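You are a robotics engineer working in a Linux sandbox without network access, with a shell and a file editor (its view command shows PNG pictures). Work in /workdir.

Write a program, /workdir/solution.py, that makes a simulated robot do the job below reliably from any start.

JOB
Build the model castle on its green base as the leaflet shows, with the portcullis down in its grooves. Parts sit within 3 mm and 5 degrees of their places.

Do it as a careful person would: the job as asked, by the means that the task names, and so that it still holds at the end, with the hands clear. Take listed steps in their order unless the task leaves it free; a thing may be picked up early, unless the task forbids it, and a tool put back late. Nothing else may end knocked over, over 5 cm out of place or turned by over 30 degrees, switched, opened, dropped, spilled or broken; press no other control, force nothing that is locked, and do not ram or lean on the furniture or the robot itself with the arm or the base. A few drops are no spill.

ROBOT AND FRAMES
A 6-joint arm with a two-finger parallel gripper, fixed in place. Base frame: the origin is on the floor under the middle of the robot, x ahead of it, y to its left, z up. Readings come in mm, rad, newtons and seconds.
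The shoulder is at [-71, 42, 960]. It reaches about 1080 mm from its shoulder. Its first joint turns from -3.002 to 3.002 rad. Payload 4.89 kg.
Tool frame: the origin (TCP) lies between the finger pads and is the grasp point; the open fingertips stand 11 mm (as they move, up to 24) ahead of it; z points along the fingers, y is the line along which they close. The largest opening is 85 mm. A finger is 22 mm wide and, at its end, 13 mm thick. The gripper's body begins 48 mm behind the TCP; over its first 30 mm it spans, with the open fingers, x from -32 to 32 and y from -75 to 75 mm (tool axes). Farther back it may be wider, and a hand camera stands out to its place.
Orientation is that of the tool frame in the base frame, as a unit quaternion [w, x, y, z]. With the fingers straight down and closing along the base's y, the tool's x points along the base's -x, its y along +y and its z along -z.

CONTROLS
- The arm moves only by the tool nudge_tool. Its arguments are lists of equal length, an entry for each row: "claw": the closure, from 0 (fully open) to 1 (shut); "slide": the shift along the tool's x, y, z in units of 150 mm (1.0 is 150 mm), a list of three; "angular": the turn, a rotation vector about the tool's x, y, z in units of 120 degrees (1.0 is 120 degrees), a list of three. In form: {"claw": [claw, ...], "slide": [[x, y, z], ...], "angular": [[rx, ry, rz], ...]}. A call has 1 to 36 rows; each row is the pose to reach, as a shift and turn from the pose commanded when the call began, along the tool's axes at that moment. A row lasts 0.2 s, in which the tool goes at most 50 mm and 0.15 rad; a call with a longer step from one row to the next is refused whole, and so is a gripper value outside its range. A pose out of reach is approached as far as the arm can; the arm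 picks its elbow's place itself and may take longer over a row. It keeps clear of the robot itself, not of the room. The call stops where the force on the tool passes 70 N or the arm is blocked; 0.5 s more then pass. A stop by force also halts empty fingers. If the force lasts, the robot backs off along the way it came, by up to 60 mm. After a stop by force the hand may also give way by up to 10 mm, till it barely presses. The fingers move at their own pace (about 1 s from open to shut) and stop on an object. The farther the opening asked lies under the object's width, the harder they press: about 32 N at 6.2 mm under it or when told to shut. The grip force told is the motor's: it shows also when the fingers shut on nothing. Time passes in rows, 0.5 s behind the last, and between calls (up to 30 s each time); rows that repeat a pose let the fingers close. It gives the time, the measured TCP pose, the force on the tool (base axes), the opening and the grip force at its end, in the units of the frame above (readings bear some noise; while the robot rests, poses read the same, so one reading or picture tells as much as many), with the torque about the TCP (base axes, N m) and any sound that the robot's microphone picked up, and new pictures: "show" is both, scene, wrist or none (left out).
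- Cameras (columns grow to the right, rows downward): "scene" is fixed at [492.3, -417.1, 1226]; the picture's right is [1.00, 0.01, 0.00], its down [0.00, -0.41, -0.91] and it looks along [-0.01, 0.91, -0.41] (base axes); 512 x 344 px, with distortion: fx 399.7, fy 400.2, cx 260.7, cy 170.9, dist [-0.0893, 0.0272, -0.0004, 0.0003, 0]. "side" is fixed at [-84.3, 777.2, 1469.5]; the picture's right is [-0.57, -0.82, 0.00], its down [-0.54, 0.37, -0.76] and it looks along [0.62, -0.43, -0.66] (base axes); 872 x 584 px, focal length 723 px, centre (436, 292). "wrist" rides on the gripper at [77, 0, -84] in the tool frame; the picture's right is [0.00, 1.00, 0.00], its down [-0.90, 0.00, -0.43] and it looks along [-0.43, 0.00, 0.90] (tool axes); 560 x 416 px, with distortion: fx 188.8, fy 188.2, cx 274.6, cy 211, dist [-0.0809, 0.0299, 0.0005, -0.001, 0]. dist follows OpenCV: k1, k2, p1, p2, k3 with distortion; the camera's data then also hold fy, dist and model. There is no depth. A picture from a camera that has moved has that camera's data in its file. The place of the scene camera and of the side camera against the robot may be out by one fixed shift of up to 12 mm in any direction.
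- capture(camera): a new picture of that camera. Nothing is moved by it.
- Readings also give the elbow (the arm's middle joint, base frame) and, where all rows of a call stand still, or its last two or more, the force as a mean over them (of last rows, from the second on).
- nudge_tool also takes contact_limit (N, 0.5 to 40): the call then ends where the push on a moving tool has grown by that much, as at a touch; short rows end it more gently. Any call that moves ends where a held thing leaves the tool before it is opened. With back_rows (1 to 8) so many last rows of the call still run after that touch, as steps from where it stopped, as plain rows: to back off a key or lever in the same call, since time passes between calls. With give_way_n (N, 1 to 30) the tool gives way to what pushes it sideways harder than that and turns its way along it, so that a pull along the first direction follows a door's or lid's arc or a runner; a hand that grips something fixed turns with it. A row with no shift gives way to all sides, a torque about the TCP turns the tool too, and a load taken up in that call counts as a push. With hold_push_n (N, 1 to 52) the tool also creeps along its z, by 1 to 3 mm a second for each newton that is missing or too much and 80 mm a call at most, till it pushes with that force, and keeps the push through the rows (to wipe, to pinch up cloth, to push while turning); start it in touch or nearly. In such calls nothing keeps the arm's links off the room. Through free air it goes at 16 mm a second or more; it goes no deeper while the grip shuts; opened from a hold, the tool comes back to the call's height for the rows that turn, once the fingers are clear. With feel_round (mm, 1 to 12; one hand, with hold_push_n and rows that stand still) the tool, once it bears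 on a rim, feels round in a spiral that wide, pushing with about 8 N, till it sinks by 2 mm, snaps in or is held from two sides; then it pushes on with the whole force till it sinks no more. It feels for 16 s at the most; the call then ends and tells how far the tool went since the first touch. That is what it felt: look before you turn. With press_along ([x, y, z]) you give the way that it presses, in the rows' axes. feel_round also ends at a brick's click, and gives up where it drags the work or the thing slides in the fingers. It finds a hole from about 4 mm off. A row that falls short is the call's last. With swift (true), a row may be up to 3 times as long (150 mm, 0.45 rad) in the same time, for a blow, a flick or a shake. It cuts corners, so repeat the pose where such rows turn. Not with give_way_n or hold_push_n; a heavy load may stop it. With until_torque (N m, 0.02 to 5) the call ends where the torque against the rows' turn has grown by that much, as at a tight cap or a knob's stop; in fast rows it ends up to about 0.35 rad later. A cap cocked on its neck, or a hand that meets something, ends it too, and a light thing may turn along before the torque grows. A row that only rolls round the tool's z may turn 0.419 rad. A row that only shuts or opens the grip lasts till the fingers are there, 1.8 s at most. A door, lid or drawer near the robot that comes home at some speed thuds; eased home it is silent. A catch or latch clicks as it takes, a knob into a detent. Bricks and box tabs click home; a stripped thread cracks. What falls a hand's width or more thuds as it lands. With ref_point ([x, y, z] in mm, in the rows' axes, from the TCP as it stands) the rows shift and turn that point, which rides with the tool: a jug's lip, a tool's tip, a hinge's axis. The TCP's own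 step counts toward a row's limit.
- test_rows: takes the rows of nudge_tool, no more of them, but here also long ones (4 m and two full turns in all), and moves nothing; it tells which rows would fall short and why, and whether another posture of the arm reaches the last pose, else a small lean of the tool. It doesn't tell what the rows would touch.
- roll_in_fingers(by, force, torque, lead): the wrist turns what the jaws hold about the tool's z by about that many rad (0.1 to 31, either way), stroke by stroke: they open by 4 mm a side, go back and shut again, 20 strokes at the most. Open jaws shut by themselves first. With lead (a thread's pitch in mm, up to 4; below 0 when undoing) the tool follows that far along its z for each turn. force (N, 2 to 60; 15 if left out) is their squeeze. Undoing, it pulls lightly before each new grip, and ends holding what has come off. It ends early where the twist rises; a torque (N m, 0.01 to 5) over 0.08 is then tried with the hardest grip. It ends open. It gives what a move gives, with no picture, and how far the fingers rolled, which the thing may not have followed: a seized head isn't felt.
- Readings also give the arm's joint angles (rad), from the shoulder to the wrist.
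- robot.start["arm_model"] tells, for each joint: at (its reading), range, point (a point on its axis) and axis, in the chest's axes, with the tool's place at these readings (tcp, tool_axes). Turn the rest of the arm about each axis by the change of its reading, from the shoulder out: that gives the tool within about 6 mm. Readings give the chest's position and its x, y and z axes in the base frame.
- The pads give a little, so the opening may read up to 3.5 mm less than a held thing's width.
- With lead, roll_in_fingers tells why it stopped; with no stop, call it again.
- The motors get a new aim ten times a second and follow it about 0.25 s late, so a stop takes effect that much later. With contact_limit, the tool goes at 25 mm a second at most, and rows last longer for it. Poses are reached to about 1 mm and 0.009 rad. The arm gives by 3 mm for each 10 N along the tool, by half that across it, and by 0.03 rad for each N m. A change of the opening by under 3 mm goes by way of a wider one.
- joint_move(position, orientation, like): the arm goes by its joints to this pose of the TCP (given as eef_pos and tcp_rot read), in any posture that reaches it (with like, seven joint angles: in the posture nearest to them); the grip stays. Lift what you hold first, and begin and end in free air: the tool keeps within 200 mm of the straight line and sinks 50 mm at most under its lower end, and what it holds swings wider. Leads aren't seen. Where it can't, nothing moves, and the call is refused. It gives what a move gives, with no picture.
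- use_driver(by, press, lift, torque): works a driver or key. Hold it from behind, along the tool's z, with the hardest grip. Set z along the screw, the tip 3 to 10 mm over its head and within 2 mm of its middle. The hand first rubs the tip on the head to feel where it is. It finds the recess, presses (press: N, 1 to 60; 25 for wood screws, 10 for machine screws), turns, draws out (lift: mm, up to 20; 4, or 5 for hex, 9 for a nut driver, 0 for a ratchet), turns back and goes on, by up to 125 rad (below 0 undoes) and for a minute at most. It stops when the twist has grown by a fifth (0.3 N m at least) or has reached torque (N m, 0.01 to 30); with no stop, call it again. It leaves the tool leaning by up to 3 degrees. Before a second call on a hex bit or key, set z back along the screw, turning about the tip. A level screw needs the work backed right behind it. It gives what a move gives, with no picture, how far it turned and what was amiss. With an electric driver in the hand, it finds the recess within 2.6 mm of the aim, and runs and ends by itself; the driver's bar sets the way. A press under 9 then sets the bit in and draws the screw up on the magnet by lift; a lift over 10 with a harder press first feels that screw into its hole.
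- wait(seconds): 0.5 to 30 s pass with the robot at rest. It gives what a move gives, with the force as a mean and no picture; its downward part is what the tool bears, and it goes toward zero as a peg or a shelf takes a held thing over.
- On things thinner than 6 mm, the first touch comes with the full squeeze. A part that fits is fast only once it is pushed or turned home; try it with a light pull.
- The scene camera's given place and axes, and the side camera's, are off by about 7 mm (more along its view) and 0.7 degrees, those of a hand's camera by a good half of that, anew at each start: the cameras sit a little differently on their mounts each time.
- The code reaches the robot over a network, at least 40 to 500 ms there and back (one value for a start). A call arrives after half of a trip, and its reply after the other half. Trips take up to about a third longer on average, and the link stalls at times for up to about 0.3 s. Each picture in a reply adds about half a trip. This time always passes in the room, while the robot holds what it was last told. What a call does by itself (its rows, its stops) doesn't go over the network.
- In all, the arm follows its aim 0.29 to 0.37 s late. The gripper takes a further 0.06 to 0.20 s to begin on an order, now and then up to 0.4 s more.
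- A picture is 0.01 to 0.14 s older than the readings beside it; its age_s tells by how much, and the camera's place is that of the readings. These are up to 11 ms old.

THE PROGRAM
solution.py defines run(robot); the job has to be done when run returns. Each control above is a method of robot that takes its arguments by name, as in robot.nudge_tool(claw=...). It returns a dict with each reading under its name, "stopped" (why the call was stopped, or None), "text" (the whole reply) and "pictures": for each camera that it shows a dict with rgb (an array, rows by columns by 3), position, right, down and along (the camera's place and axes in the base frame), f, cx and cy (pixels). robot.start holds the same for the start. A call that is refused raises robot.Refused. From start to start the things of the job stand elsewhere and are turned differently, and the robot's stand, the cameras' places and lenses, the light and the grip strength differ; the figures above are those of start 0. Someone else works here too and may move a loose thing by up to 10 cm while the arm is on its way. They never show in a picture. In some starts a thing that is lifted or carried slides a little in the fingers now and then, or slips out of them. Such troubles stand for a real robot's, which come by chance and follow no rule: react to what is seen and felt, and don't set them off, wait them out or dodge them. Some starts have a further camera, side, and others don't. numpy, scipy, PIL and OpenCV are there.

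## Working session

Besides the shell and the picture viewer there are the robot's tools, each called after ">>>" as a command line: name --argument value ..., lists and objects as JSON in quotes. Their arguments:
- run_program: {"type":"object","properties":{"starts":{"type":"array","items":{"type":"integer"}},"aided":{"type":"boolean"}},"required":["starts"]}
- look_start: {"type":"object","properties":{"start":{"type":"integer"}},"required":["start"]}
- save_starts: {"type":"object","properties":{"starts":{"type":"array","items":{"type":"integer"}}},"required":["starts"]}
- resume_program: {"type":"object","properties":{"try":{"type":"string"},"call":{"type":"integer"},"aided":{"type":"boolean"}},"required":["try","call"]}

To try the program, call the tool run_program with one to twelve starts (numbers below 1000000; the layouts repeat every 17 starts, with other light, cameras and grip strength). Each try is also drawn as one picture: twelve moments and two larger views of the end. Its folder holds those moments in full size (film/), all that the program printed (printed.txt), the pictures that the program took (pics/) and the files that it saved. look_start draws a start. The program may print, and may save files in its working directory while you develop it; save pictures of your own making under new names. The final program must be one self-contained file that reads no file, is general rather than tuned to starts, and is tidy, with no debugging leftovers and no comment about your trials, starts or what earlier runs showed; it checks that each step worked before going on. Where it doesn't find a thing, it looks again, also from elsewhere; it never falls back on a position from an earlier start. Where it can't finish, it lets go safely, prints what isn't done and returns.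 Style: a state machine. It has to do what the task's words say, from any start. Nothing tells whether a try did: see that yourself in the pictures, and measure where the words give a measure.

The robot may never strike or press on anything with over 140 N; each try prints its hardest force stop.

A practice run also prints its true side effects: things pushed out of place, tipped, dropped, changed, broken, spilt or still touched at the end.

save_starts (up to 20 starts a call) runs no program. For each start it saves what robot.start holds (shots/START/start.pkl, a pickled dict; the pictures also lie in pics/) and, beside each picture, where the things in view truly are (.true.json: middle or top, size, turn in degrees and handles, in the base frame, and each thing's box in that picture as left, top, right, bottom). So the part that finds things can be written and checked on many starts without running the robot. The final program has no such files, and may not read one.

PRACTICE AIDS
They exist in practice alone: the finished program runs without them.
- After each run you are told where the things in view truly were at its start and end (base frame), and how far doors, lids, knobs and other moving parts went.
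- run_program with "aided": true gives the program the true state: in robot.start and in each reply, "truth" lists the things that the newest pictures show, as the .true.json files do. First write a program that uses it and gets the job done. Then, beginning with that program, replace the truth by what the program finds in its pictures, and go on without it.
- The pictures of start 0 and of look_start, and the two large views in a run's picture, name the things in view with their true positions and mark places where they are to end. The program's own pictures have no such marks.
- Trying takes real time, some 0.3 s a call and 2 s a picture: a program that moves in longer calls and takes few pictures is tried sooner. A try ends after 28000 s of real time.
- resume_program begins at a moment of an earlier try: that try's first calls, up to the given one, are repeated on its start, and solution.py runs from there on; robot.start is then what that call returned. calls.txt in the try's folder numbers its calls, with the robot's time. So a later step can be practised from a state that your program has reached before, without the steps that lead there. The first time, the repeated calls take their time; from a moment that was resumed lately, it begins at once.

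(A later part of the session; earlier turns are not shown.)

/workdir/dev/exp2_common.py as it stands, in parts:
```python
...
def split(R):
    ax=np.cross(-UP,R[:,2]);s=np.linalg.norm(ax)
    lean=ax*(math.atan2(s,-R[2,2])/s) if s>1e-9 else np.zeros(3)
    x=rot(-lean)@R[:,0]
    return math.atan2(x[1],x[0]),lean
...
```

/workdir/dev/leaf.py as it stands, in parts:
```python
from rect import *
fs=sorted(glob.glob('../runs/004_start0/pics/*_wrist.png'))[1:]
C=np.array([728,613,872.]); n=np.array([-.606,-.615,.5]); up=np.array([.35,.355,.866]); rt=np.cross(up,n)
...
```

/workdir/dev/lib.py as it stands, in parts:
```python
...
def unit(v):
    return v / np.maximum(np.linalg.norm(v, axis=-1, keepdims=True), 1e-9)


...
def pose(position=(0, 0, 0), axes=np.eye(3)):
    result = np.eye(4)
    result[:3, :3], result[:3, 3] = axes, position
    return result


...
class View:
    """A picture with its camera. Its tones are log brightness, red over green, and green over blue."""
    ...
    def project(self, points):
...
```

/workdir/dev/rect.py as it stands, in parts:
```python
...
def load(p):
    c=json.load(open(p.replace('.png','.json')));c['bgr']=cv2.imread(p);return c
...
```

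>>> run_program --starts '[124,125,126,127,128,129,130,131,132,133,134,135]' --aided false

```text
start 124: the program ran to its end; ended at 1311 s after 551 calls; force stops 0; side effects: none; picture: runs/026_start124/film.png
truly, at the start (base frame, mm): castle base middle [414.0, 428.0, 752.0], turned -45.0 degrees; tall tower drum middle [332.0, 623.0, 768.0], turned -169.0 degrees; tall tower drum middle [451.0, 596.0, 768.0], turned -146.0 degrees; tall tower drum middle [677.0, 461.0, 768.0], turned 155.0 degrees; tall tower drum middle [727.0, 376.0, 768.0], turned -40.0 degrees; short tower drum middle [336.0, 832.0, 757.0], turned -31.0 degrees; red cone roof middle [163.0, 568.0, 761.0], turned -39.0 degrees; round battlement middle [224.0, 501.0, 749.0], turned 81.0 degrees; short castle wall middle [234.0, 613.0, 761.0], turned -15.0 degrees; gate pier middle [329.0, 719.0, 767.0], turned -165.0 degrees; short tower drum middle [794.0, 443.0, 757.0], turned -101.0 degrees; red cone roof middle [460.0, 244.0, 761.0], turned 61.0 degrees; round battlement middle [528.0, 198.0, 749.0], turned -15.0 degrees; short castle wall middle [650.0, 365.0, 761.0], turned 111.0 degrees; gate pier middle [574.0, 286.0, 767.0], turned 21.0 degrees; long castle wall middle [537.0, 657.0, 761.0], turned 123.0 degrees
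truly, at the end (base frame, mm): castle base middle [414.0, 428.0, 752.0], turned -45.0 degrees; tall tower drum middle [311.0, 445.0, 786.0], turned 176.0 degrees; tall tower drum middle [396.0, 531.0, 786.0], turned -147.0 degrees; tall tower drum middle [516.0, 410.0, 786.0], turned 154.0 degrees; tall tower drum middle [432.0, 326.0, 786.0], turned 5.0 degrees; short tower drum middle [396.0, 531.0, 825.0], turned -121.0 degrees; red cone roof middle [395.0, 530.0, 857.0], turned -83.0 degrees; round battlement middle [311.0, 445.0, 817.0], turned -179.0 degrees; short castle wall middle [353.0, 488.0, 779.0], turned 45.0 degrees; gate pier middle [400.0, 357.0, 785.0], turned -45.0 degrees; short tower drum middle [516.0, 411.0, 825.0], turned -41.0 degrees; red cone roof middle [516.0, 411.0, 857.0], turned 106.0 degrees; round battlement middle [431.0, 326.0, 817.0], turned -44.0 degrees; short castle wall middle [474.0, 367.0, 779.0], turned 45.0 degrees; gate pier middle [343.0, 413.0, 785.0], turned 135.0 degrees; long castle wall middle [456.0, 471.0, 779.0], turned -45.0 degrees
The castle is built.

start 125: the program ran to its end; ended at 1535 s after 689 calls; force stops 0; side effects: none; picture: runs/026_start125/film.png
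truly, at the start (base frame, mm): castle base middle [430.0, 388.0, 752.0], turned -39.0 degrees; tall tower drum middle [444.0, 696.0, 768.0], turned -91.0 degrees; tall tower drum middle [345.0, 691.0, 768.0], turned -137.0 degrees; tall tower drum middle [829.0, 394.0, 768.0], turned -49.0 degrees; tall tower drum middle [752.0, 431.0, 768.0], turned 142.0 degrees; short tower drum middle [408.0, 781.0, 757.0], turned -145.0 degrees; red cone roof middle [394.0, 631.0, 761.0], turned -43.0 degrees; round battlement middle [259.0, 470.0, 749.0], turned 174.0 degrees; short castle wall middle [278.0, 585.0, 761.0], turned -136.0 degrees; gate pier middle [632.0, 552.0, 767.0], turned 125.0 degrees; short tower drum middle [627.0, 295.0, 757.0], turned 130.0 degrees; red cone roof middle [704.0, 333.0, 761.0], turned -176.0 degrees; round battlement middle [568.0, 159.0, 749.0], turned 169.0 degrees; short castle wall middle [605.0, 246.0, 761.0], turned 142.0 degrees; gate pier middle [525.0, 233.0, 767.0], turned 34.0 degrees; long castle wall middle [525.0, 615.0, 761.0], turned -37.0 degrees
truly, at the end (base frame, mm): castle base middle [430.0, 388.0, 752.0], turned -39.0 degrees; tall tower drum middle [327.0, 396.0, 786.0], turned -135.0 degrees; tall tower drum middle [403.0, 488.0, 786.0], turned -122.0 degrees; tall tower drum middle [458.0, 288.0, 786.0], turned -110.0 degrees; tall tower drum middle [534.0, 380.0, 786.0], turned 115.0 degrees; short tower drum middle [403.0, 488.0, 825.0], turned 142.0 degrees; red cone roof middle [403.0, 488.0, 857.0], turned -55.0 degrees; round battlement middle [327.0, 396.0, 817.0], turned -42.0 degrees; short castle wall middle [365.0, 442.0, 779.0], turned -129.0 degrees; gate pier middle [423.0, 316.0, 785.0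], turned -42.0 degrees; short tower drum middle [534.0, 381.0, 825.0], turned 130.0 degrees; red cone roof middle [534.0, 380.0, 857.0], turned -175.0 degrees; round battlement middle [458.0, 288.0, 817.0], turned 139.0 degrees; short castle wall middle [496.0, 334.0, 779.0], turned -130.0 degrees; gate pier middle [361.0, 367.0, 785.0], turned 143.0 degrees; long castle wall middle [469.0, 434.0, 779.0], turned -39.0 degrees
The castle is built.

start 126: the program ran to its end; ended at 1260 s after 582 calls; force stops 0; side effects: none; picture: runs/026_start126/film.png
truly, at the start (base frame, mm): castle base middle [590.0, 392.0, 752.0], turned -45.0 degrees; tall tower drum middle [640.0, 674.0, 768.0], turned 35.0 degrees; tall tower drum middle [462.0, 621.0, 768.0], turned -171.0 degrees; tall tower drum middle [870.0, 461.0, 768.0], turned -171.0 degrees; tall tower drum middle [929.0, 389.0, 768.0], turned -5.0 degrees; short tower drum middle [507.0, 760.0, 757.0], turned 102.0 degrees; red cone roof middle [575.0, 617.0, 761.0], turned -173.0 degrees; round battlement middle [416.0, 461.0, 749.0], turned -36.0 degrees; short castle wall middle [413.0, 582.0, 761.0], turned 146.0 degrees; gate pier middle [499.0, 556.0, 767.0], turned -178.0 degrees; short tower drum middle [874.0, 341.0, 757.0], turned -39.0 degrees; red cone roof middle [810.0, 364.0, 761.0], turned -45.0 degrees; round battlement middle [747.0, 183.0, 749.0], turned -25.0 degrees; short castle wall middle [823.0, 244.0, 761.0], turned -7.0 degrees; gate pier middle [760.0, 338.0, 767.0], turned -25.0 degrees; long castle wall middle [771.0, 546.0, 761.0], turned 153.0 degrees
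truly, at the end (base frame, mm): castle base middle [590.0, 392.0, 752.0], turned -45.0 degrees; tall tower drum middle [488.0, 411.0, 786.0], turned 19.0 degrees; tall tower drum middle [573.0, 495.0, 786.0], turned 175.0 degrees; tall tower drum middle [693.0, 375.0, 786.0], turned 174.0 degrees; tall tower drum middle [608.0, 290.0, 786.0], turned -4.0 degrees; short tower drum middle [573.0, 495.0, 825.0], turned 89.0 degrees; red cone roof middle [573.0, 495.0, 857.0], turned 167.0 degrees; round battlement middle [488.0, 411.0, 817.0], turned -45.0 degrees; short castle wall middle [531.0, 453.0, 779.0], turned -135.0 degrees; gate pier middle [520.0, 378.0, 785.0], turned 135.0 degrees; short tower drum middle [693.0, 375.0, 825.0], turned -38.0 degrees; red cone roof middle [694.0, 375.0, 857.0], turned -90.0 degrees; round battlement middle [608.0, 290.0, 817.0], turned -135.0 degrees; short castle wall middle [651.0, 332.0, 779.0], turned 45.0 degrees; gate pier middle [576.0, 322.0, 785.0], turned -46.0 degrees; long castle wall middle [633.0, 435.0, 779.0], turned -45.0 degrees
The castle is built.

start 127: the program ran to its end; ended at 1312 s after 581 calls; force stops 0; side effects: none; picture: runs/026_start127/film.png
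truly, at the start (base frame, mm): castle base middle [554.0, 425.0, 752.0], turned -50.0 degrees; tall tower drum middle [494.0, 691.0, 768.0], turned 132.0 degrees; tall tower drum middle [532.0, 743.0, 768.0], turned -161.0 degrees; tall tower drum middle [802.0, 498.0, 768.0], turned 129.0 degrees; tall tower drum middle [890.0, 437.0, 768.0], turned 58.0 degrees; short tower drum middle [429.0, 847.0, 757.0], turned 128.0 degrees; red cone roof middle [590.0, 706.0, 761.0], turned -144.0 degrees; round battlement middle [370.0, 592.0, 749.0], turned 34.0 degrees; short castle wall middle [399.0, 652.0, 761.0], turned -39.0 degrees; gate pier middle [364.0, 514.0, 767.0], turned 43.0 degrees; short tower drum middle [831.0, 325.0, 757.0], turned -127.0 degrees; red cone roof middle [743.0, 362.0, 761.0], turned -138.0 degrees; round battlement middle [718.0, 229.0, 749.0], turned -16.0 degrees; short castle wall middle [786.0, 287.0, 761.0], turned 125.0 degrees; gate pier middle [767.0, 553.0, 767.0], turned -172.0 degrees; long castle wall middle [689.0, 634.0, 761.0], turned -49.0 degrees
truly, at the end (base frame, mm): castle base middle [554.0, 425.0, 752.0], turned -50.0 degrees; tall tower drum middle [545.0, 528.0, 786.0], turned 118.0 degrees; tall tower drum middle [453.0, 451.0, 786.0], turned -174.0 degrees; tall tower drum middle [654.0, 398.0, 786.0], turned 83.0 degrees; tall tower drum middle [562.0, 321.0, 786.0], turned 57.0 degrees; short tower drum middle [654.0, 398.0, 825.0], turned 99.0 degrees; red cone roof middle [546.0, 528.0, 857.0], turned -144.0 degrees; round battlement middle [453.0, 452.0, 817.0], turned -50.0 degrees; short castle wall middle [499.0, 490.0, 779.0], turned -140.0 degrees; gate pier middle [482.0, 417.0, 785.0],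 turned 129.0 degrees; short tower drum middle [545.0, 528.0, 825.0], turned -98.0 degrees; red cone roof middle [653.0, 398.0, 857.0], turned -139.0 degrees; round battlement middle [562.0, 321.0, 817.0], turned -95.0 degrees; short castle wall middle [608.0, 359.0, 779.0], turned -140.0 degrees; gate pier middle [533.0, 355.0, 785.0], turned -50.0 degrees; long castle wall middle [600.0, 463.0, 779.0], turned -50.0 degrees
The castle is built.

start 128: the program ran to its end; ended at 1398 s after 584 calls; force stops 0; side effects: none; picture: runs/026_start128/film.png
truly, at the start (base frame, mm): castle base middle [432.0, 396.0, 752.0], turned -42.0 degrees; tall tower drum middle [325.0, 749.0, 768.0], turned 136.0 degrees; tall tower drum middle [493.0, 687.0, 768.0], turned -12.0 degrees; tall tower drum middle [728.0, 416.0, 768.0], turned -45.0 degrees; tall tower drum middle [784.0, 358.0, 768.0], turned 106.0 degrees; short tower drum middle [361.0, 676.0, 757.0], turned 146.0 degrees; red cone roof middle [465.0, 601.0, 761.0], turned 120.0 degrees; round battlement middle [235.0, 467.0, 749.0], turned 13.0 degrees; short castle wall middle [302.0, 609.0, 761.0], turned 51.0 degrees; gate pier middle [346.0, 563.0, 767.0], turned -37.0 degrees; short tower drum middle [608.0, 270.0, 757.0], turned 95.0 degrees; red cone roof middle [689.0, 341.0, 761.0], turned 20.0 degrees; round battlement middle [575.0, 149.0, 749.0], turned 39.0 degrees; short castle wall middle [524.0, 226.0, 761.0], turned -29.0 degrees; gate pier middle [465.0, 203.0, 767.0], turned -54.0 degrees; long castle wall middle [617.0, 573.0, 761.0], turned -41.0 degrees
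truly, at the end (base frame, mm): castle base middle [432.0, 396.0, 752.0], turned -42.0 degrees; tall tower drum middle [329.0, 408.0, 786.0], turned 135.0 degrees; tall tower drum middle [409.0, 497.0, 786.0], turned -10.0 degrees; tall tower drum middle [535.0, 383.0, 786.0], turned -61.0 degrees; tall tower drum middle [454.0, 294.0, 786.0], turned 119.0 degrees; short tower drum middle [409.0, 497.0, 825.0], turned 163.0 degrees; red cone roof middle [409.0, 497.0, 857.0], turned 139.0 degrees; round battlement middle [329.0, 408.0, 817.0], turned -87.0 degrees; short castle wall middle [369.0, 453.0, 779.0], turned 48.0 degrees; gate pier middle [362.0, 378.0, 785.0], turned 138.0 degrees; short tower drum middle [535.0, 383.0, 825.0], turned 110.0 degrees; red cone roof middle [535.0, 383.0, 857.0], turned 34.0 degrees; round battlement middle [454.0, 294.0, 817.0], turned 3.0 degrees; short castle wall middle [495.0, 338.0, 779.0], turned 48.0 degrees; gate pier middle [421.0, 324.0, 785.0], turned -42.0 degrees; long castle wall middle [472.0, 440.0, 779.0], turned -42.0 degrees
The castle is built.

start 129: the program ran to its end; ended at 1367 s after 561 calls; force stops 0; side effects: none; picture: runs/026_start129/film.png
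truly, at the start (base frame, mm): castle base middle [555.0, 357.0, 752.0], turned -45.0 degrees; tall tower drum middle [643.0, 503.0, 768.0], turned 106.0 degrees; tall tower drum middle [547.0, 593.0, 768.0], turned -67.0 degrees; tall tower drum middle [837.0, 352.0, 768.0], turned -125.0 degrees; tall tower drum middle [799.0, 442.0, 768.0], turned 67.0 degrees; short tower drum middle [477.0, 656.0, 757.0], turned -169.0 degrees; red cone roof middle [411.0, 599.0, 761.0], turned -154.0 degrees; round battlement middle [339.0, 466.0, 749.0], turned 121.0 degrees; short castle wall middle [447.0, 735.0, 761.0], turned 176.0 degrees; gate pier middle [389.0, 420.0, 767.0], turned -48.0 degrees; short tower drum middle [856.0, 263.0, 757.0], turned 16.0 degrees; red cone roof middle [724.0, 303.0, 761.0], turned -132.0 degrees; round battlement middle [632.0, 132.0, 749.0], turned 11.0 degrees; short castle wall middle [697.0, 188.0, 761.0], turned -171.0 degrees; gate pier middle [781.0, 230.0, 767.0], turned -57.0 degrees; long castle wall middle [708.0, 530.0, 761.0], turned 122.0 degrees
truly, at the end (base frame, mm): castle base middle [555.0, 357.0, 752.0], turned -45.0 degrees; tall tower drum middle [537.0, 460.0, 786.0], turned 120.0 degrees; tall tower drum middle [453.0, 375.0, 786.0], turned -100.0 degrees; tall tower drum middle [573.0, 255.0, 786.0], turned -140.0 degrees; tall tower drum middle [658.0, 340.0, 786.0], turned 52.0 degrees; short tower drum middle [538.0, 460.0, 825.0], turned 176.0 degrees; red cone roof middle [538.0, 460.0, 857.0], turned 118.0 degrees; round battlement middle [453.0, 375.0, 817.0], turned 0.0 degrees; short castle wall middle [615.0, 298.0, 779.0], turned -135.0 degrees; gate pier middle [541.0, 287.0, 785.0],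 turned -45.0 degrees; short tower drum middle [657.0, 340.0, 825.0], turned 17.0 degrees; red cone roof middle [658.0, 341.0, 857.0], turned -44.0 degrees; round battlement middle [573.0, 255.0, 817.0], turned 0.0 degrees; short castle wall middle [494.0, 418.0, 779.0], turned -135.0 degrees; gate pier middle [484.0, 344.0, 785.0], turned 135.0 degrees; long castle wall middle [598.0, 400.0, 779.0], turned 135.0 degrees
The castle is built.

start 130: the program ran to its end; ended at 1373 s after 596 calls; force stops 0; side effects: none; picture: runs/026_start130/film.png
truly, at the start (base frame, mm): castle base middle [484.0, 286.0, 752.0], turned -45.0 degrees; tall tower drum middle [372.0, 633.0, 768.0], turned -155.0 degrees; tall tower drum middle [500.0, 599.0, 768.0], turned 4.0 degrees; tall tower drum middle [888.0, 290.0, 768.0], turned -58.0 degrees; tall tower drum middle [796.0, 257.0, 768.0], turned -64.0 degrees; short tower drum middle [315.0, 354.0, 757.0], turned -125.0 degrees; red cone roof middle [553.0, 547.0, 761.0], turned -89.0 degrees; round battlement middle [250.0, 402.0, 749.0], turned 52.0 degrees; short castle wall middle [308.0, 506.0, 761.0], turned 60.0 degrees; gate pier middle [618.0, 432.0, 767.0], turned 32.0 degrees; short tower drum middle [766.0, 174.0, 757.0], turned -25.0 degrees; red cone roof middle [704.0, 242.0, 761.0], turned -24.0 degrees; round battlement middle [604.0, 45.0, 749.0], turned -36.0 degrees; short castle wall middle [673.0, 137.0, 761.0], turned 0.0 degrees; gate pier middle [574.0, 385.0, 767.0], turned 101.0 degrees; long castle wall middle [731.0, 405.0, 761.0], turned 130.0 degrees
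truly, at the end (base frame, mm): castle base middle [484.0, 286.0, 752.0], turned -45.0 degrees; tall tower drum middle [382.0, 304.0, 786.0], turned 175.0 degrees; tall tower drum middle [466.0, 389.0, 786.0], turned 3.0 degrees; tall tower drum middle [501.0, 184.0, 786.0], turned -70.0 degrees; tall tower drum middle [586.0, 268.0, 786.0], turned -34.0 degrees; short tower drum middle [466.0, 389.0, 825.0], turned -96.0 degrees; red cone roof middle [465.0, 389.0, 857.0], turned -103.0 degrees; round battlement middle [381.0, 304.0, 817.0], turned 45.0 degrees; short castle wall middle [424.0, 346.0, 779.0], turned 45.0 degrees; gate pier middle [413.0, 272.0, 785.0], turned 135.0 degrees; short tower drum middle [586.0, 269.0, 825.0], turned -10.0 degrees; red cone roof middle [586.0, 269.0, 857.0], turned -25.0 degrees; round battlement middle [502.0, 184.0, 817.0], turned -90.0 degrees; short castle wall middle [544.0, 226.0, 779.0], turned 45.0 degrees; gate pier middle [470.0, 216.0, 785.0], turned -45.0 degrees; long castle wall middle [527.0, 328.0, 779.0], turned 135.0 degrees
The castle is built.

start 131: the program ran to its end; ended at 1216 s after 559 calls; force stops 0; side effects: none; picture: runs/026_start131/film.png
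truly, at the start (base frame, mm): castle base middle [512.0, 471.0, 752.0], turned -45.0 degrees; tall tower drum middle [453.0, 854.0, 768.0], turned 142.0 degrees; tall tower drum middle [417.0, 793.0, 768.0], turned 118.0 degrees; tall tower drum middle [715.0, 410.0, 768.0], turned -50.0 degrees; tall tower drum middle [853.0, 461.0, 768.0], turned 5.0 degrees; short tower drum middle [500.0, 715.0, 757.0], turned -173.0 degrees; red cone roof middle [558.0, 632.0, 761.0], turned 88.0 degrees; round battlement middle [448.0, 661.0, 749.0], turned 47.0 degrees; short castle wall middle [315.0, 639.0, 761.0], turned 77.0 degrees; gate pier middle [524.0, 829.0, 767.0], turned -121.0 degrees; short tower drum middle [770.0, 321.0, 757.0], turned -58.0 degrees; red cone roof middle [782.0, 542.0, 761.0], turned 134.0 degrees; round battlement middle [692.0, 267.0, 749.0], turned 114.0 degrees; short castle wall middle [615.0, 320.0, 761.0], turned -38.0 degrees; gate pier middle [569.0, 275.0, 767.0], turned -12.0 degrees; long castle wall middle [608.0, 713.0, 761.0], turned 118.0 degrees
truly, at the end (base frame, mm): castle base middle [512.0, 471.0, 752.0], turned -45.0 degrees; tall tower drum middle [530.0, 368.0, 786.0], turned 154.0 degrees; tall tower drum middle [494.0, 574.0, 786.0], turned 102.0 degrees; tall tower drum middle [614.0, 454.0, 786.0], turned -48.0 degrees; tall tower drum middle [409.0, 489.0, 786.0], turned 18.0 degrees; short tower drum middle [494.0, 573.0, 825.0], turned -172.0 degrees; red cone roof middle [494.0, 573.0, 857.0], turned 135.0 degrees; round battlement middle [409.0, 489.0, 817.0], turned -45.0 degrees; short castle wall middle [451.0, 531.0, 779.0], turned 45.0 degrees; gate pier middle [498.0, 400.0, 785.0], turned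 -45.0 degrees; short tower drum middle [614.0, 454.0, 825.0], turned -44.0 degrees; red cone roof middle [613.0, 454.0, 857.0], turned 120.0 degrees; round battlement middle [529.0, 368.0, 817.0], turned 180.0 degrees; short castle wall middle [572.0, 411.0, 779.0], turned 45.0 degrees; gate pier middle [441.0, 457.0, 785.0], turned 135.0 degrees; long castle wall middle [554.0, 514.0, 779.0], turned -45.0 degrees
The castle is built.

start 132: the program ran to its end; ended at 1315 s after 574 calls; force stops 0; side effects: none; picture: runs/026_start132/film.png
truly, at the start (base frame, mm): castle base middle [540.0, 66.0, 752.0], turned -94.0 degrees; tall tower drum middle [701.0, 388.0, 768.0], turned 166.0 degrees; tall tower drum middle [748.0, 308.0, 768.0], turned -115.0 degrees; tall tower drum middle [884.0, -214.0, 768.0], turned 14.0 degrees; tall tower drum middle [656.0, -134.0, 768.0], turned -117.0 degrees; short tower drum middle [661.0, 314.0, 757.0], turned 10.0 degrees; red cone roof middle [630.0, 251.0, 761.0], turned -92.0 degrees; round battlement middle [456.0, 284.0, 749.0], turned 60.0 degrees; short castle wall middle [543.0, 301.0, 761.0], turned -175.0 degrees; gate pier middle [777.0, 427.0, 767.0], turned 144.0 degrees; short tower drum middle [568.0, -221.0, 757.0], turned 35.0 degrees; red cone roof middle [552.0, -150.0, 761.0], turned 145.0 degrees; round battlement middle [467.0, -94.0, 749.0], turned -1.0 degrees; short castle wall middle [557.0, -87.0, 761.0], turned -12.0 degrees; gate pier middle [645.0, -200.0, 767.0], turned -179.0 degrees; long castle wall middle [773.0, 165.0, 761.0], turned -86.0 degrees
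truly, at the end (base frame, mm): castle base middle [540.0, 66.0, 752.0], turned -94.0 degrees; tall tower drum middle [486.0, 155.0, 786.0], turned 166.0 degrees; tall tower drum middle [605.0, 147.0, 786.0], turned -128.0 degrees; tall tower drum middle [474.0, -15.0, 786.0], turned 13.0 degrees; tall tower drum middle [594.0, -23.0, 786.0], turned -87.0 degrees; short tower drum middle [605.0, 147.0, 825.0], turned -36.0 degrees; red cone roof middle [605.0, 147.0, 857.0], turned -107.0 degrees; round battlement middle [486.0, 155.0, 817.0], turned 86.0 degrees; short castle wall middle [545.0, 151.0, 779.0], turned 176.0 degrees; gate pier middle [477.0, 30.0, 785.0], turned -94.0 degrees; short tower drum middle [594.0, -23.0, 825.0], turned 50.0 degrees; red cone roof middle [594.0, -22.0, 857.0], turned 161.0 degrees; round battlement middle [474.0, -15.0, 817.0], turned 131.0 degrees; short castle wall middle [534.0, -19.0, 779.0], turned -4.0 degrees; gate pier middle [483.0, 110.0, 785.0], turned 86.0 degrees; long castle wall middle [600.0, 62.0, 779.0], turned -94.0 degrees
The castle is built.

start 133: the program ran to its end; ended at 1271 s after 564 calls; force stops 0; side effects: none; picture: runs/026_start133/film.png
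truly, at the start (base frame, mm): castle base middle [489.0, 437.0, 752.0], turned -43.0 degrees; tall tower drum middle [496.0, 736.0, 768.0], turned -161.0 degrees; tall tower drum middle [308.0, 488.0, 768.0], turned -3.0 degrees; tall tower drum middle [922.0, 492.0, 768.0], turned -82.0 degrees; tall tower drum middle [817.0, 408.0, 768.0], turned -156.0 degrees; short tower drum middle [487.0, 645.0, 757.0], turned 100.0 degrees; red cone roof middle [363.0, 821.0, 761.0], turned -24.0 degrees; round battlement middle [244.0, 537.0, 749.0], turned 167.0 degrees; short castle wall middle [313.0, 613.0, 761.0], turned 24.0 degrees; gate pier middle [393.0, 725.0, 767.0], turned -139.0 degrees; short tower drum middle [652.0, 350.0, 757.0], turned 24.0 degrees; red cone roof middle [714.0, 401.0, 761.0], turned -105.0 degrees; round battlement middle [554.0, 269.0, 749.0], turned -95.0 degrees; short castle wall middle [655.0, 203.0, 761.0], turned 76.0 degrees; gate pier middle [660.0, 485.0, 767.0], turned -31.0 degrees; long castle wall middle [608.0, 640.0, 761.0], turned -48.0 degrees
truly, at the end (base frame, mm): castle base middle [489.0, 437.0, 752.0], turned -43.0 degrees; tall tower drum middle [386.0, 452.0, 786.0], turned -160.0 degrees; tall tower drum middle [469.0, 539.0, 786.0], turned -18.0 degrees; tall tower drum middle [510.0, 335.0, 786.0], turned -143.0 degrees; tall tower drum middle [592.0, 423.0, 786.0], turned -143.0 degrees; short tower drum middle [468.0, 539.0, 825.0], turned 101.0 degrees; red cone roof middle [592.0, 422.0, 857.0], turned -56.0 degrees; round battlement middle [386.0, 453.0, 817.0], turned 2.0 degrees; short castle wall middle [427.0, 495.0, 779.0], turned 47.0 degrees; gate pier middle [478.0, 366.0, 785.0], turned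 -44.0 degrees; short tower drum middle [593.0, 423.0, 825.0], turned 40.0 degrees; red cone roof middle [468.0, 539.0, 857.0], turned -74.0 degrees; round battlement middle [509.0, 335.0, 817.0], turned -88.0 degrees; short castle wall middle [551.0, 379.0, 779.0], turned 47.0 degrees; gate pier middle [419.0, 421.0, 785.0], turned 136.0 degrees; long castle wall middle [531.0, 481.0, 779.0], turned -44.0 degrees
The castle is built.

start 134: the program ran to its end; ended at 1518 s after 650 calls; force stops 0; side effects: none; picture: runs/026_start134/film.png
truly, at the start (base frame, mm): castle base middle [414.0, 428.0, 752.0], turned -45.0 degrees; tall tower drum middle [367.0, 775.0, 768.0], turned 125.0 degrees; tall tower drum middle [326.0, 602.0, 768.0], turned -48.0 degrees; tall tower drum middle [523.0, 313.0, 768.0], turned -148.0 degrees; tall tower drum middle [685.0, 366.0, 768.0], turned 163.0 degrees; short tower drum middle [294.0, 849.0, 757.0], turned -40.0 degrees; red cone roof middle [399.0, 644.0, 761.0], turned 149.0 degrees; round battlement middle [194.0, 569.0, 749.0], turned -138.0 degrees; short castle wall middle [249.0, 635.0, 761.0], turned 29.0 degrees; gate pier middle [223.0, 512.0, 767.0], turned 28.0 degrees; short tower drum middle [620.0, 417.0, 757.0], turned -88.0 degrees; red cone roof middle [588.0, 355.0, 761.0], turned -138.0 degrees; round battlement middle [533.0, 183.0, 749.0], turned 21.0 degrees; short castle wall middle [617.0, 257.0, 761.0], turned 26.0 degrees; gate pier middle [829.0, 469.0, 767.0], turned 105.0 degrees; long castle wall middle [670.0, 475.0, 761.0], turned -56.0 degrees
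truly, at the end (base frame, mm): castle base middle [414.0, 428.0, 752.0], turned -45.0 degrees; tall tower drum middle [311.0, 446.0, 786.0], turned 110.0 degrees; tall tower drum middle [396.0, 531.0, 786.0], turned -61.0 degrees; tall tower drum middle [516.0, 410.0, 786.0], turned -132.0 degrees; tall tower drum middle [431.0, 325.0, 786.0], turned -153.0 degrees; short tower drum middle [516.0, 410.0, 825.0], turned -70.0 degrees; red cone roof middle [395.0, 531.0, 857.0], turned 148.0 degrees; round battlement middle [311.0, 445.0, 817.0], turned 0.0 degrees; short castle wall middle [353.0, 488.0, 779.0], turned 45.0 degrees; gate pier middle [343.0, 414.0, 785.0], turned 135.0 degrees; short tower drum middle [395.0, 531.0, 825.0], turned -73.0 degrees; red cone roof middle [516.0, 411.0, 857.0], turned -121.0 degrees; round battlement middle [431.0, 325.0, 817.0], turned -45.0 degrees; short castle wall middle [473.0, 368.0, 779.0], turned 45.0 degrees; gate pier middle [399.0, 358.0, 785.0], turned -46.0 degrees; long castle wall middle [456.0, 470.0, 779.0], turned -44.0 degrees
The castle is built.

start 135: the program ran to its end; ended at 1193 s after 559 calls; force stops 0; side effects: none; picture: runs/026_start135/film.png
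truly, at the start (base frame, mm): castle base middle [473.0, 493.0, 752.0], turned -47.0 degrees; tall tower drum middle [250.0, 616.0, 768.0], turned 53.0 degrees; tall tower drum middle [403.0, 796.0, 768.0], turned 114.0 degrees; tall tower drum middle [738.0, 563.0, 768.0], turned 14.0 degrees; tall tower drum middle [849.0, 492.0, 768.0], turned -63.0 degrees; short tower drum middle [536.0, 792.0, 757.0], turned -150.0 degrees; red cone roof middle [407.0, 664.0, 761.0], turned 147.0 degrees; round battlement middle [468.0, 731.0, 749.0], turned -115.0 degrees; short castle wall middle [370.0, 708.0, 761.0], turned -146.0 degrees; gate pier middle [314.0, 576.0, 767.0], turned 148.0 degrees; short tower drum middle [781.0, 394.0, 757.0], turned 9.0 degrees; red cone roof middle [702.0, 426.0, 761.0], turned 83.0 degrees; round battlement middle [593.0, 249.0, 749.0], turned -13.0 degrees; short castle wall middle [676.0, 313.0, 761.0], turned 33.0 degrees; gate pier middle [549.0, 330.0, 767.0], turned 68.0 degrees; long castle wall middle [594.0, 695.0, 761.0], turned 117.0 degrees
truly, at the end (base frame, mm): castle base middle [473.0, 493.0, 752.0], turned -47.0 degrees; tall tower drum middle [371.0, 515.0, 786.0], turned -8.0 degrees; tall tower drum middle [459.0, 597.0, 786.0], turned 100.0 degrees; tall tower drum middle [575.0, 472.0, 786.0], turned 14.0 degrees; tall tower drum middle [488.0, 390.0, 786.0], turned -32.0 degrees; short tower drum middle [459.0, 597.0, 825.0], turned -164.0 degrees; red cone roof middle [459.0, 597.0, 857.0], turned 102.0 degrees; round battlement middle [371.0, 515.0, 817.0], turned -47.0 degrees; short castle wall middle [415.0, 556.0, 779.0], turned -137.0 degrees; gate pier middle [457.0, 423.0, 785.0], turned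 -47.0 degrees; short tower drum middle [576.0, 472.0, 825.0], turned 26.0 degrees; red cone roof middle [576.0, 472.0, 857.0], turned 84.0 degrees; round battlement middle [487.0, 390.0, 817.0], turned -92.0 degrees; short castle wall middle [531.0, 431.0, 779.0], turned 43.0 degrees; gate pier middle [402.0, 482.0, 785.0], turned 133.0 degrees; long castle wall middle [517.0, 534.0, 779.0], turned 132.0 degrees
The castle is built.
```

```bash
cd /workdir; cp solution.py dev/solution_026.py; cp -r dev/src dev/src_026; ls runs/026_start124 runs/026_start124/film; python3 -c "
from PIL import Image
print(Image.open('runs/026_start124/film.png').size)
import glob
for f in sorted(glob.glob('runs/026_start124/film/*'))[-4:]: print(f, Image.open(f).size)
"; ls runs/026_start124/pics | tail -8
```

```text
runs/026_start124:
calls.txt
film
film.png
pics
printed.txt
solution.py

runs/026_start124/film:
00_0s.png
01_28s.png
02_66s.png
03_142s.png
04_203s.png
05_291s.png
06_469s.png
07_648s.png
08_849s.png
09_996s.png
10_1174s.png
11_1311s.png
(1280, 1000)
runs/026_start124/film/08_849s.png (640, 400)
runs/026_start124/film/09_996s.png (640, 400)
runs/026_start124/film/10_1174s.png (640, 400)
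runs/026_start124/film/11_1311s.png (640, 400)
602_wrist.json
602_wrist.png
603_wrist.json
603_wrist.png
604_wrist.json
604_wrist.png
605_wrist.json
605_wrist.png
```

View /workdir/runs/026_start125/film.png

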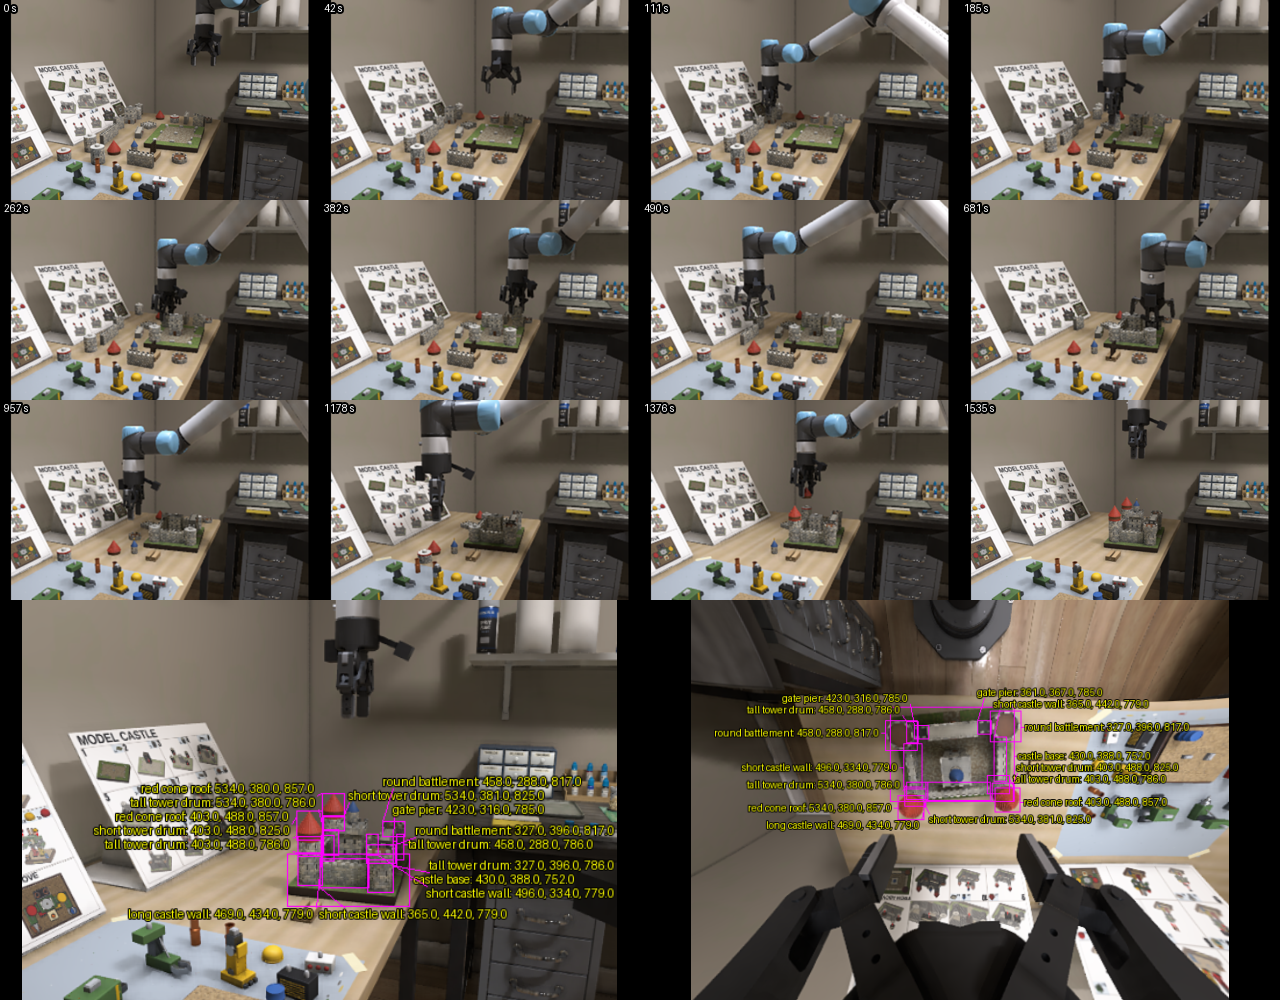

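```bash
cd /workdir; cat runs/026_start124/pics/604_wrist.json; echo; tail -22 runs/026_start124/calls.txt | cut -c1-200; ls runs/026_start124/pics | wc -l; ls runs/026_start124/pics | head -8
```

```text
{"position": [402.9, 303.9, 998.7], "right": [-0.9992, 0.041, -0.0004], "down": [0.0369, 0.9021, 0.4299], "along": [0.0181, 0.4296, -0.9029], "f": 188.8, "cx": 274.6, "cy": 211.0, "fy": 188.2, "dist": [-0.0809, 0.0299, 0.0005, -0.001, 0], "model": "radial", "age_s": 0.014}
530 1246.5 s nudge_tool
531 1255.4 s nudge_tool
532 1257.8 s nudge_tool
533 1259.3 s nudge_tool
534 1261.2 s nudge_tool
535 1262.3 s nudge_tool
536 1263.4 s nudge_tool
537 1264.5 s nudge_tool
538 1265.6 s nudge_tool
539 1266.7 s nudge_tool
540 1268.3 s nudge_tool
541 1270.2 s nudge_tool
542 1272.0 s nudge_tool
543 1273.5 s nudge_tool
544 1275.7 s nudge_tool
545 1279.2 s nudge_tool
546 1283.4 s nudge_tool
547 1287.2 s nudge_tool
548 1289.8 s nudge_tool
549 1292.5 s nudge_tool
550 1296.4 s nudge_tool
551 1310.6 s nudge_tool
410
000_scene.json
000_scene.png
000_side.json
000_side.png
000_wrist.json
000_wrist.png
001_scene.json
001_scene.png
```

```bash
cd /workdir/dev; cat > endv.py <<'E'
"""contact sheet of the end of final-build runs: endv.py RUN"""
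import sys,glob,json,numpy as np,cv2
from PIL import Image
from lib import *
run=sys.argv[1]; rows=[]
for d in sorted(glob.glob(f'/workdir/runs/{run}_start*')):
    fs=sorted(glob.glob(d+'/pics/*_wrist.png'),key=lambda f:int(f.split('/')[-1].split('_')[0]))[-5:]
    V=[]
    for f in fs:
        p=json.load(open(f[:-4]+'.json')); p['rgb']=np.array(Image.open(f).convert('RGB')); v=View(p); v.rgb=p['rgb']; V.append(v)
    v=V[2]; n=v.pose[:3,2].copy(); n[2]=0; n=unit(n); mid=v.eye+n*(77+70); mid[2]=790
    ims=[]
    for k,size in ((2,230),(4,230)):
        v=V[k]; c=v.project(mid-n*20)
        im=cv2.resize(cv2.getRectSubPix(v.rgb[...,::-1].copy(),(size,size),tuple(map(float,c))),(400,400),interpolation=cv2.INTER_CUBIC)
        im=(255*(im/255.)**.7).astype(np.uint8)
        ims.append(cv2.putText(im,d.split('start')[-1],(5,22),0,.7,(0,255,255),2))
    rows.append(np.hstack(ims))
for k in range(0,len(rows),6):
    r=rows[k:k+6]
    while len(r)%2: r.append(r[0]*0)
    cv2.imwrite(f'/workdir/v/end{k//6}.png',np.vstack([np.hstack(r[i:i+2]) for i in range(0,len(r),2)]))
E
python3 endv.py 026
```

```text
(no output)
```

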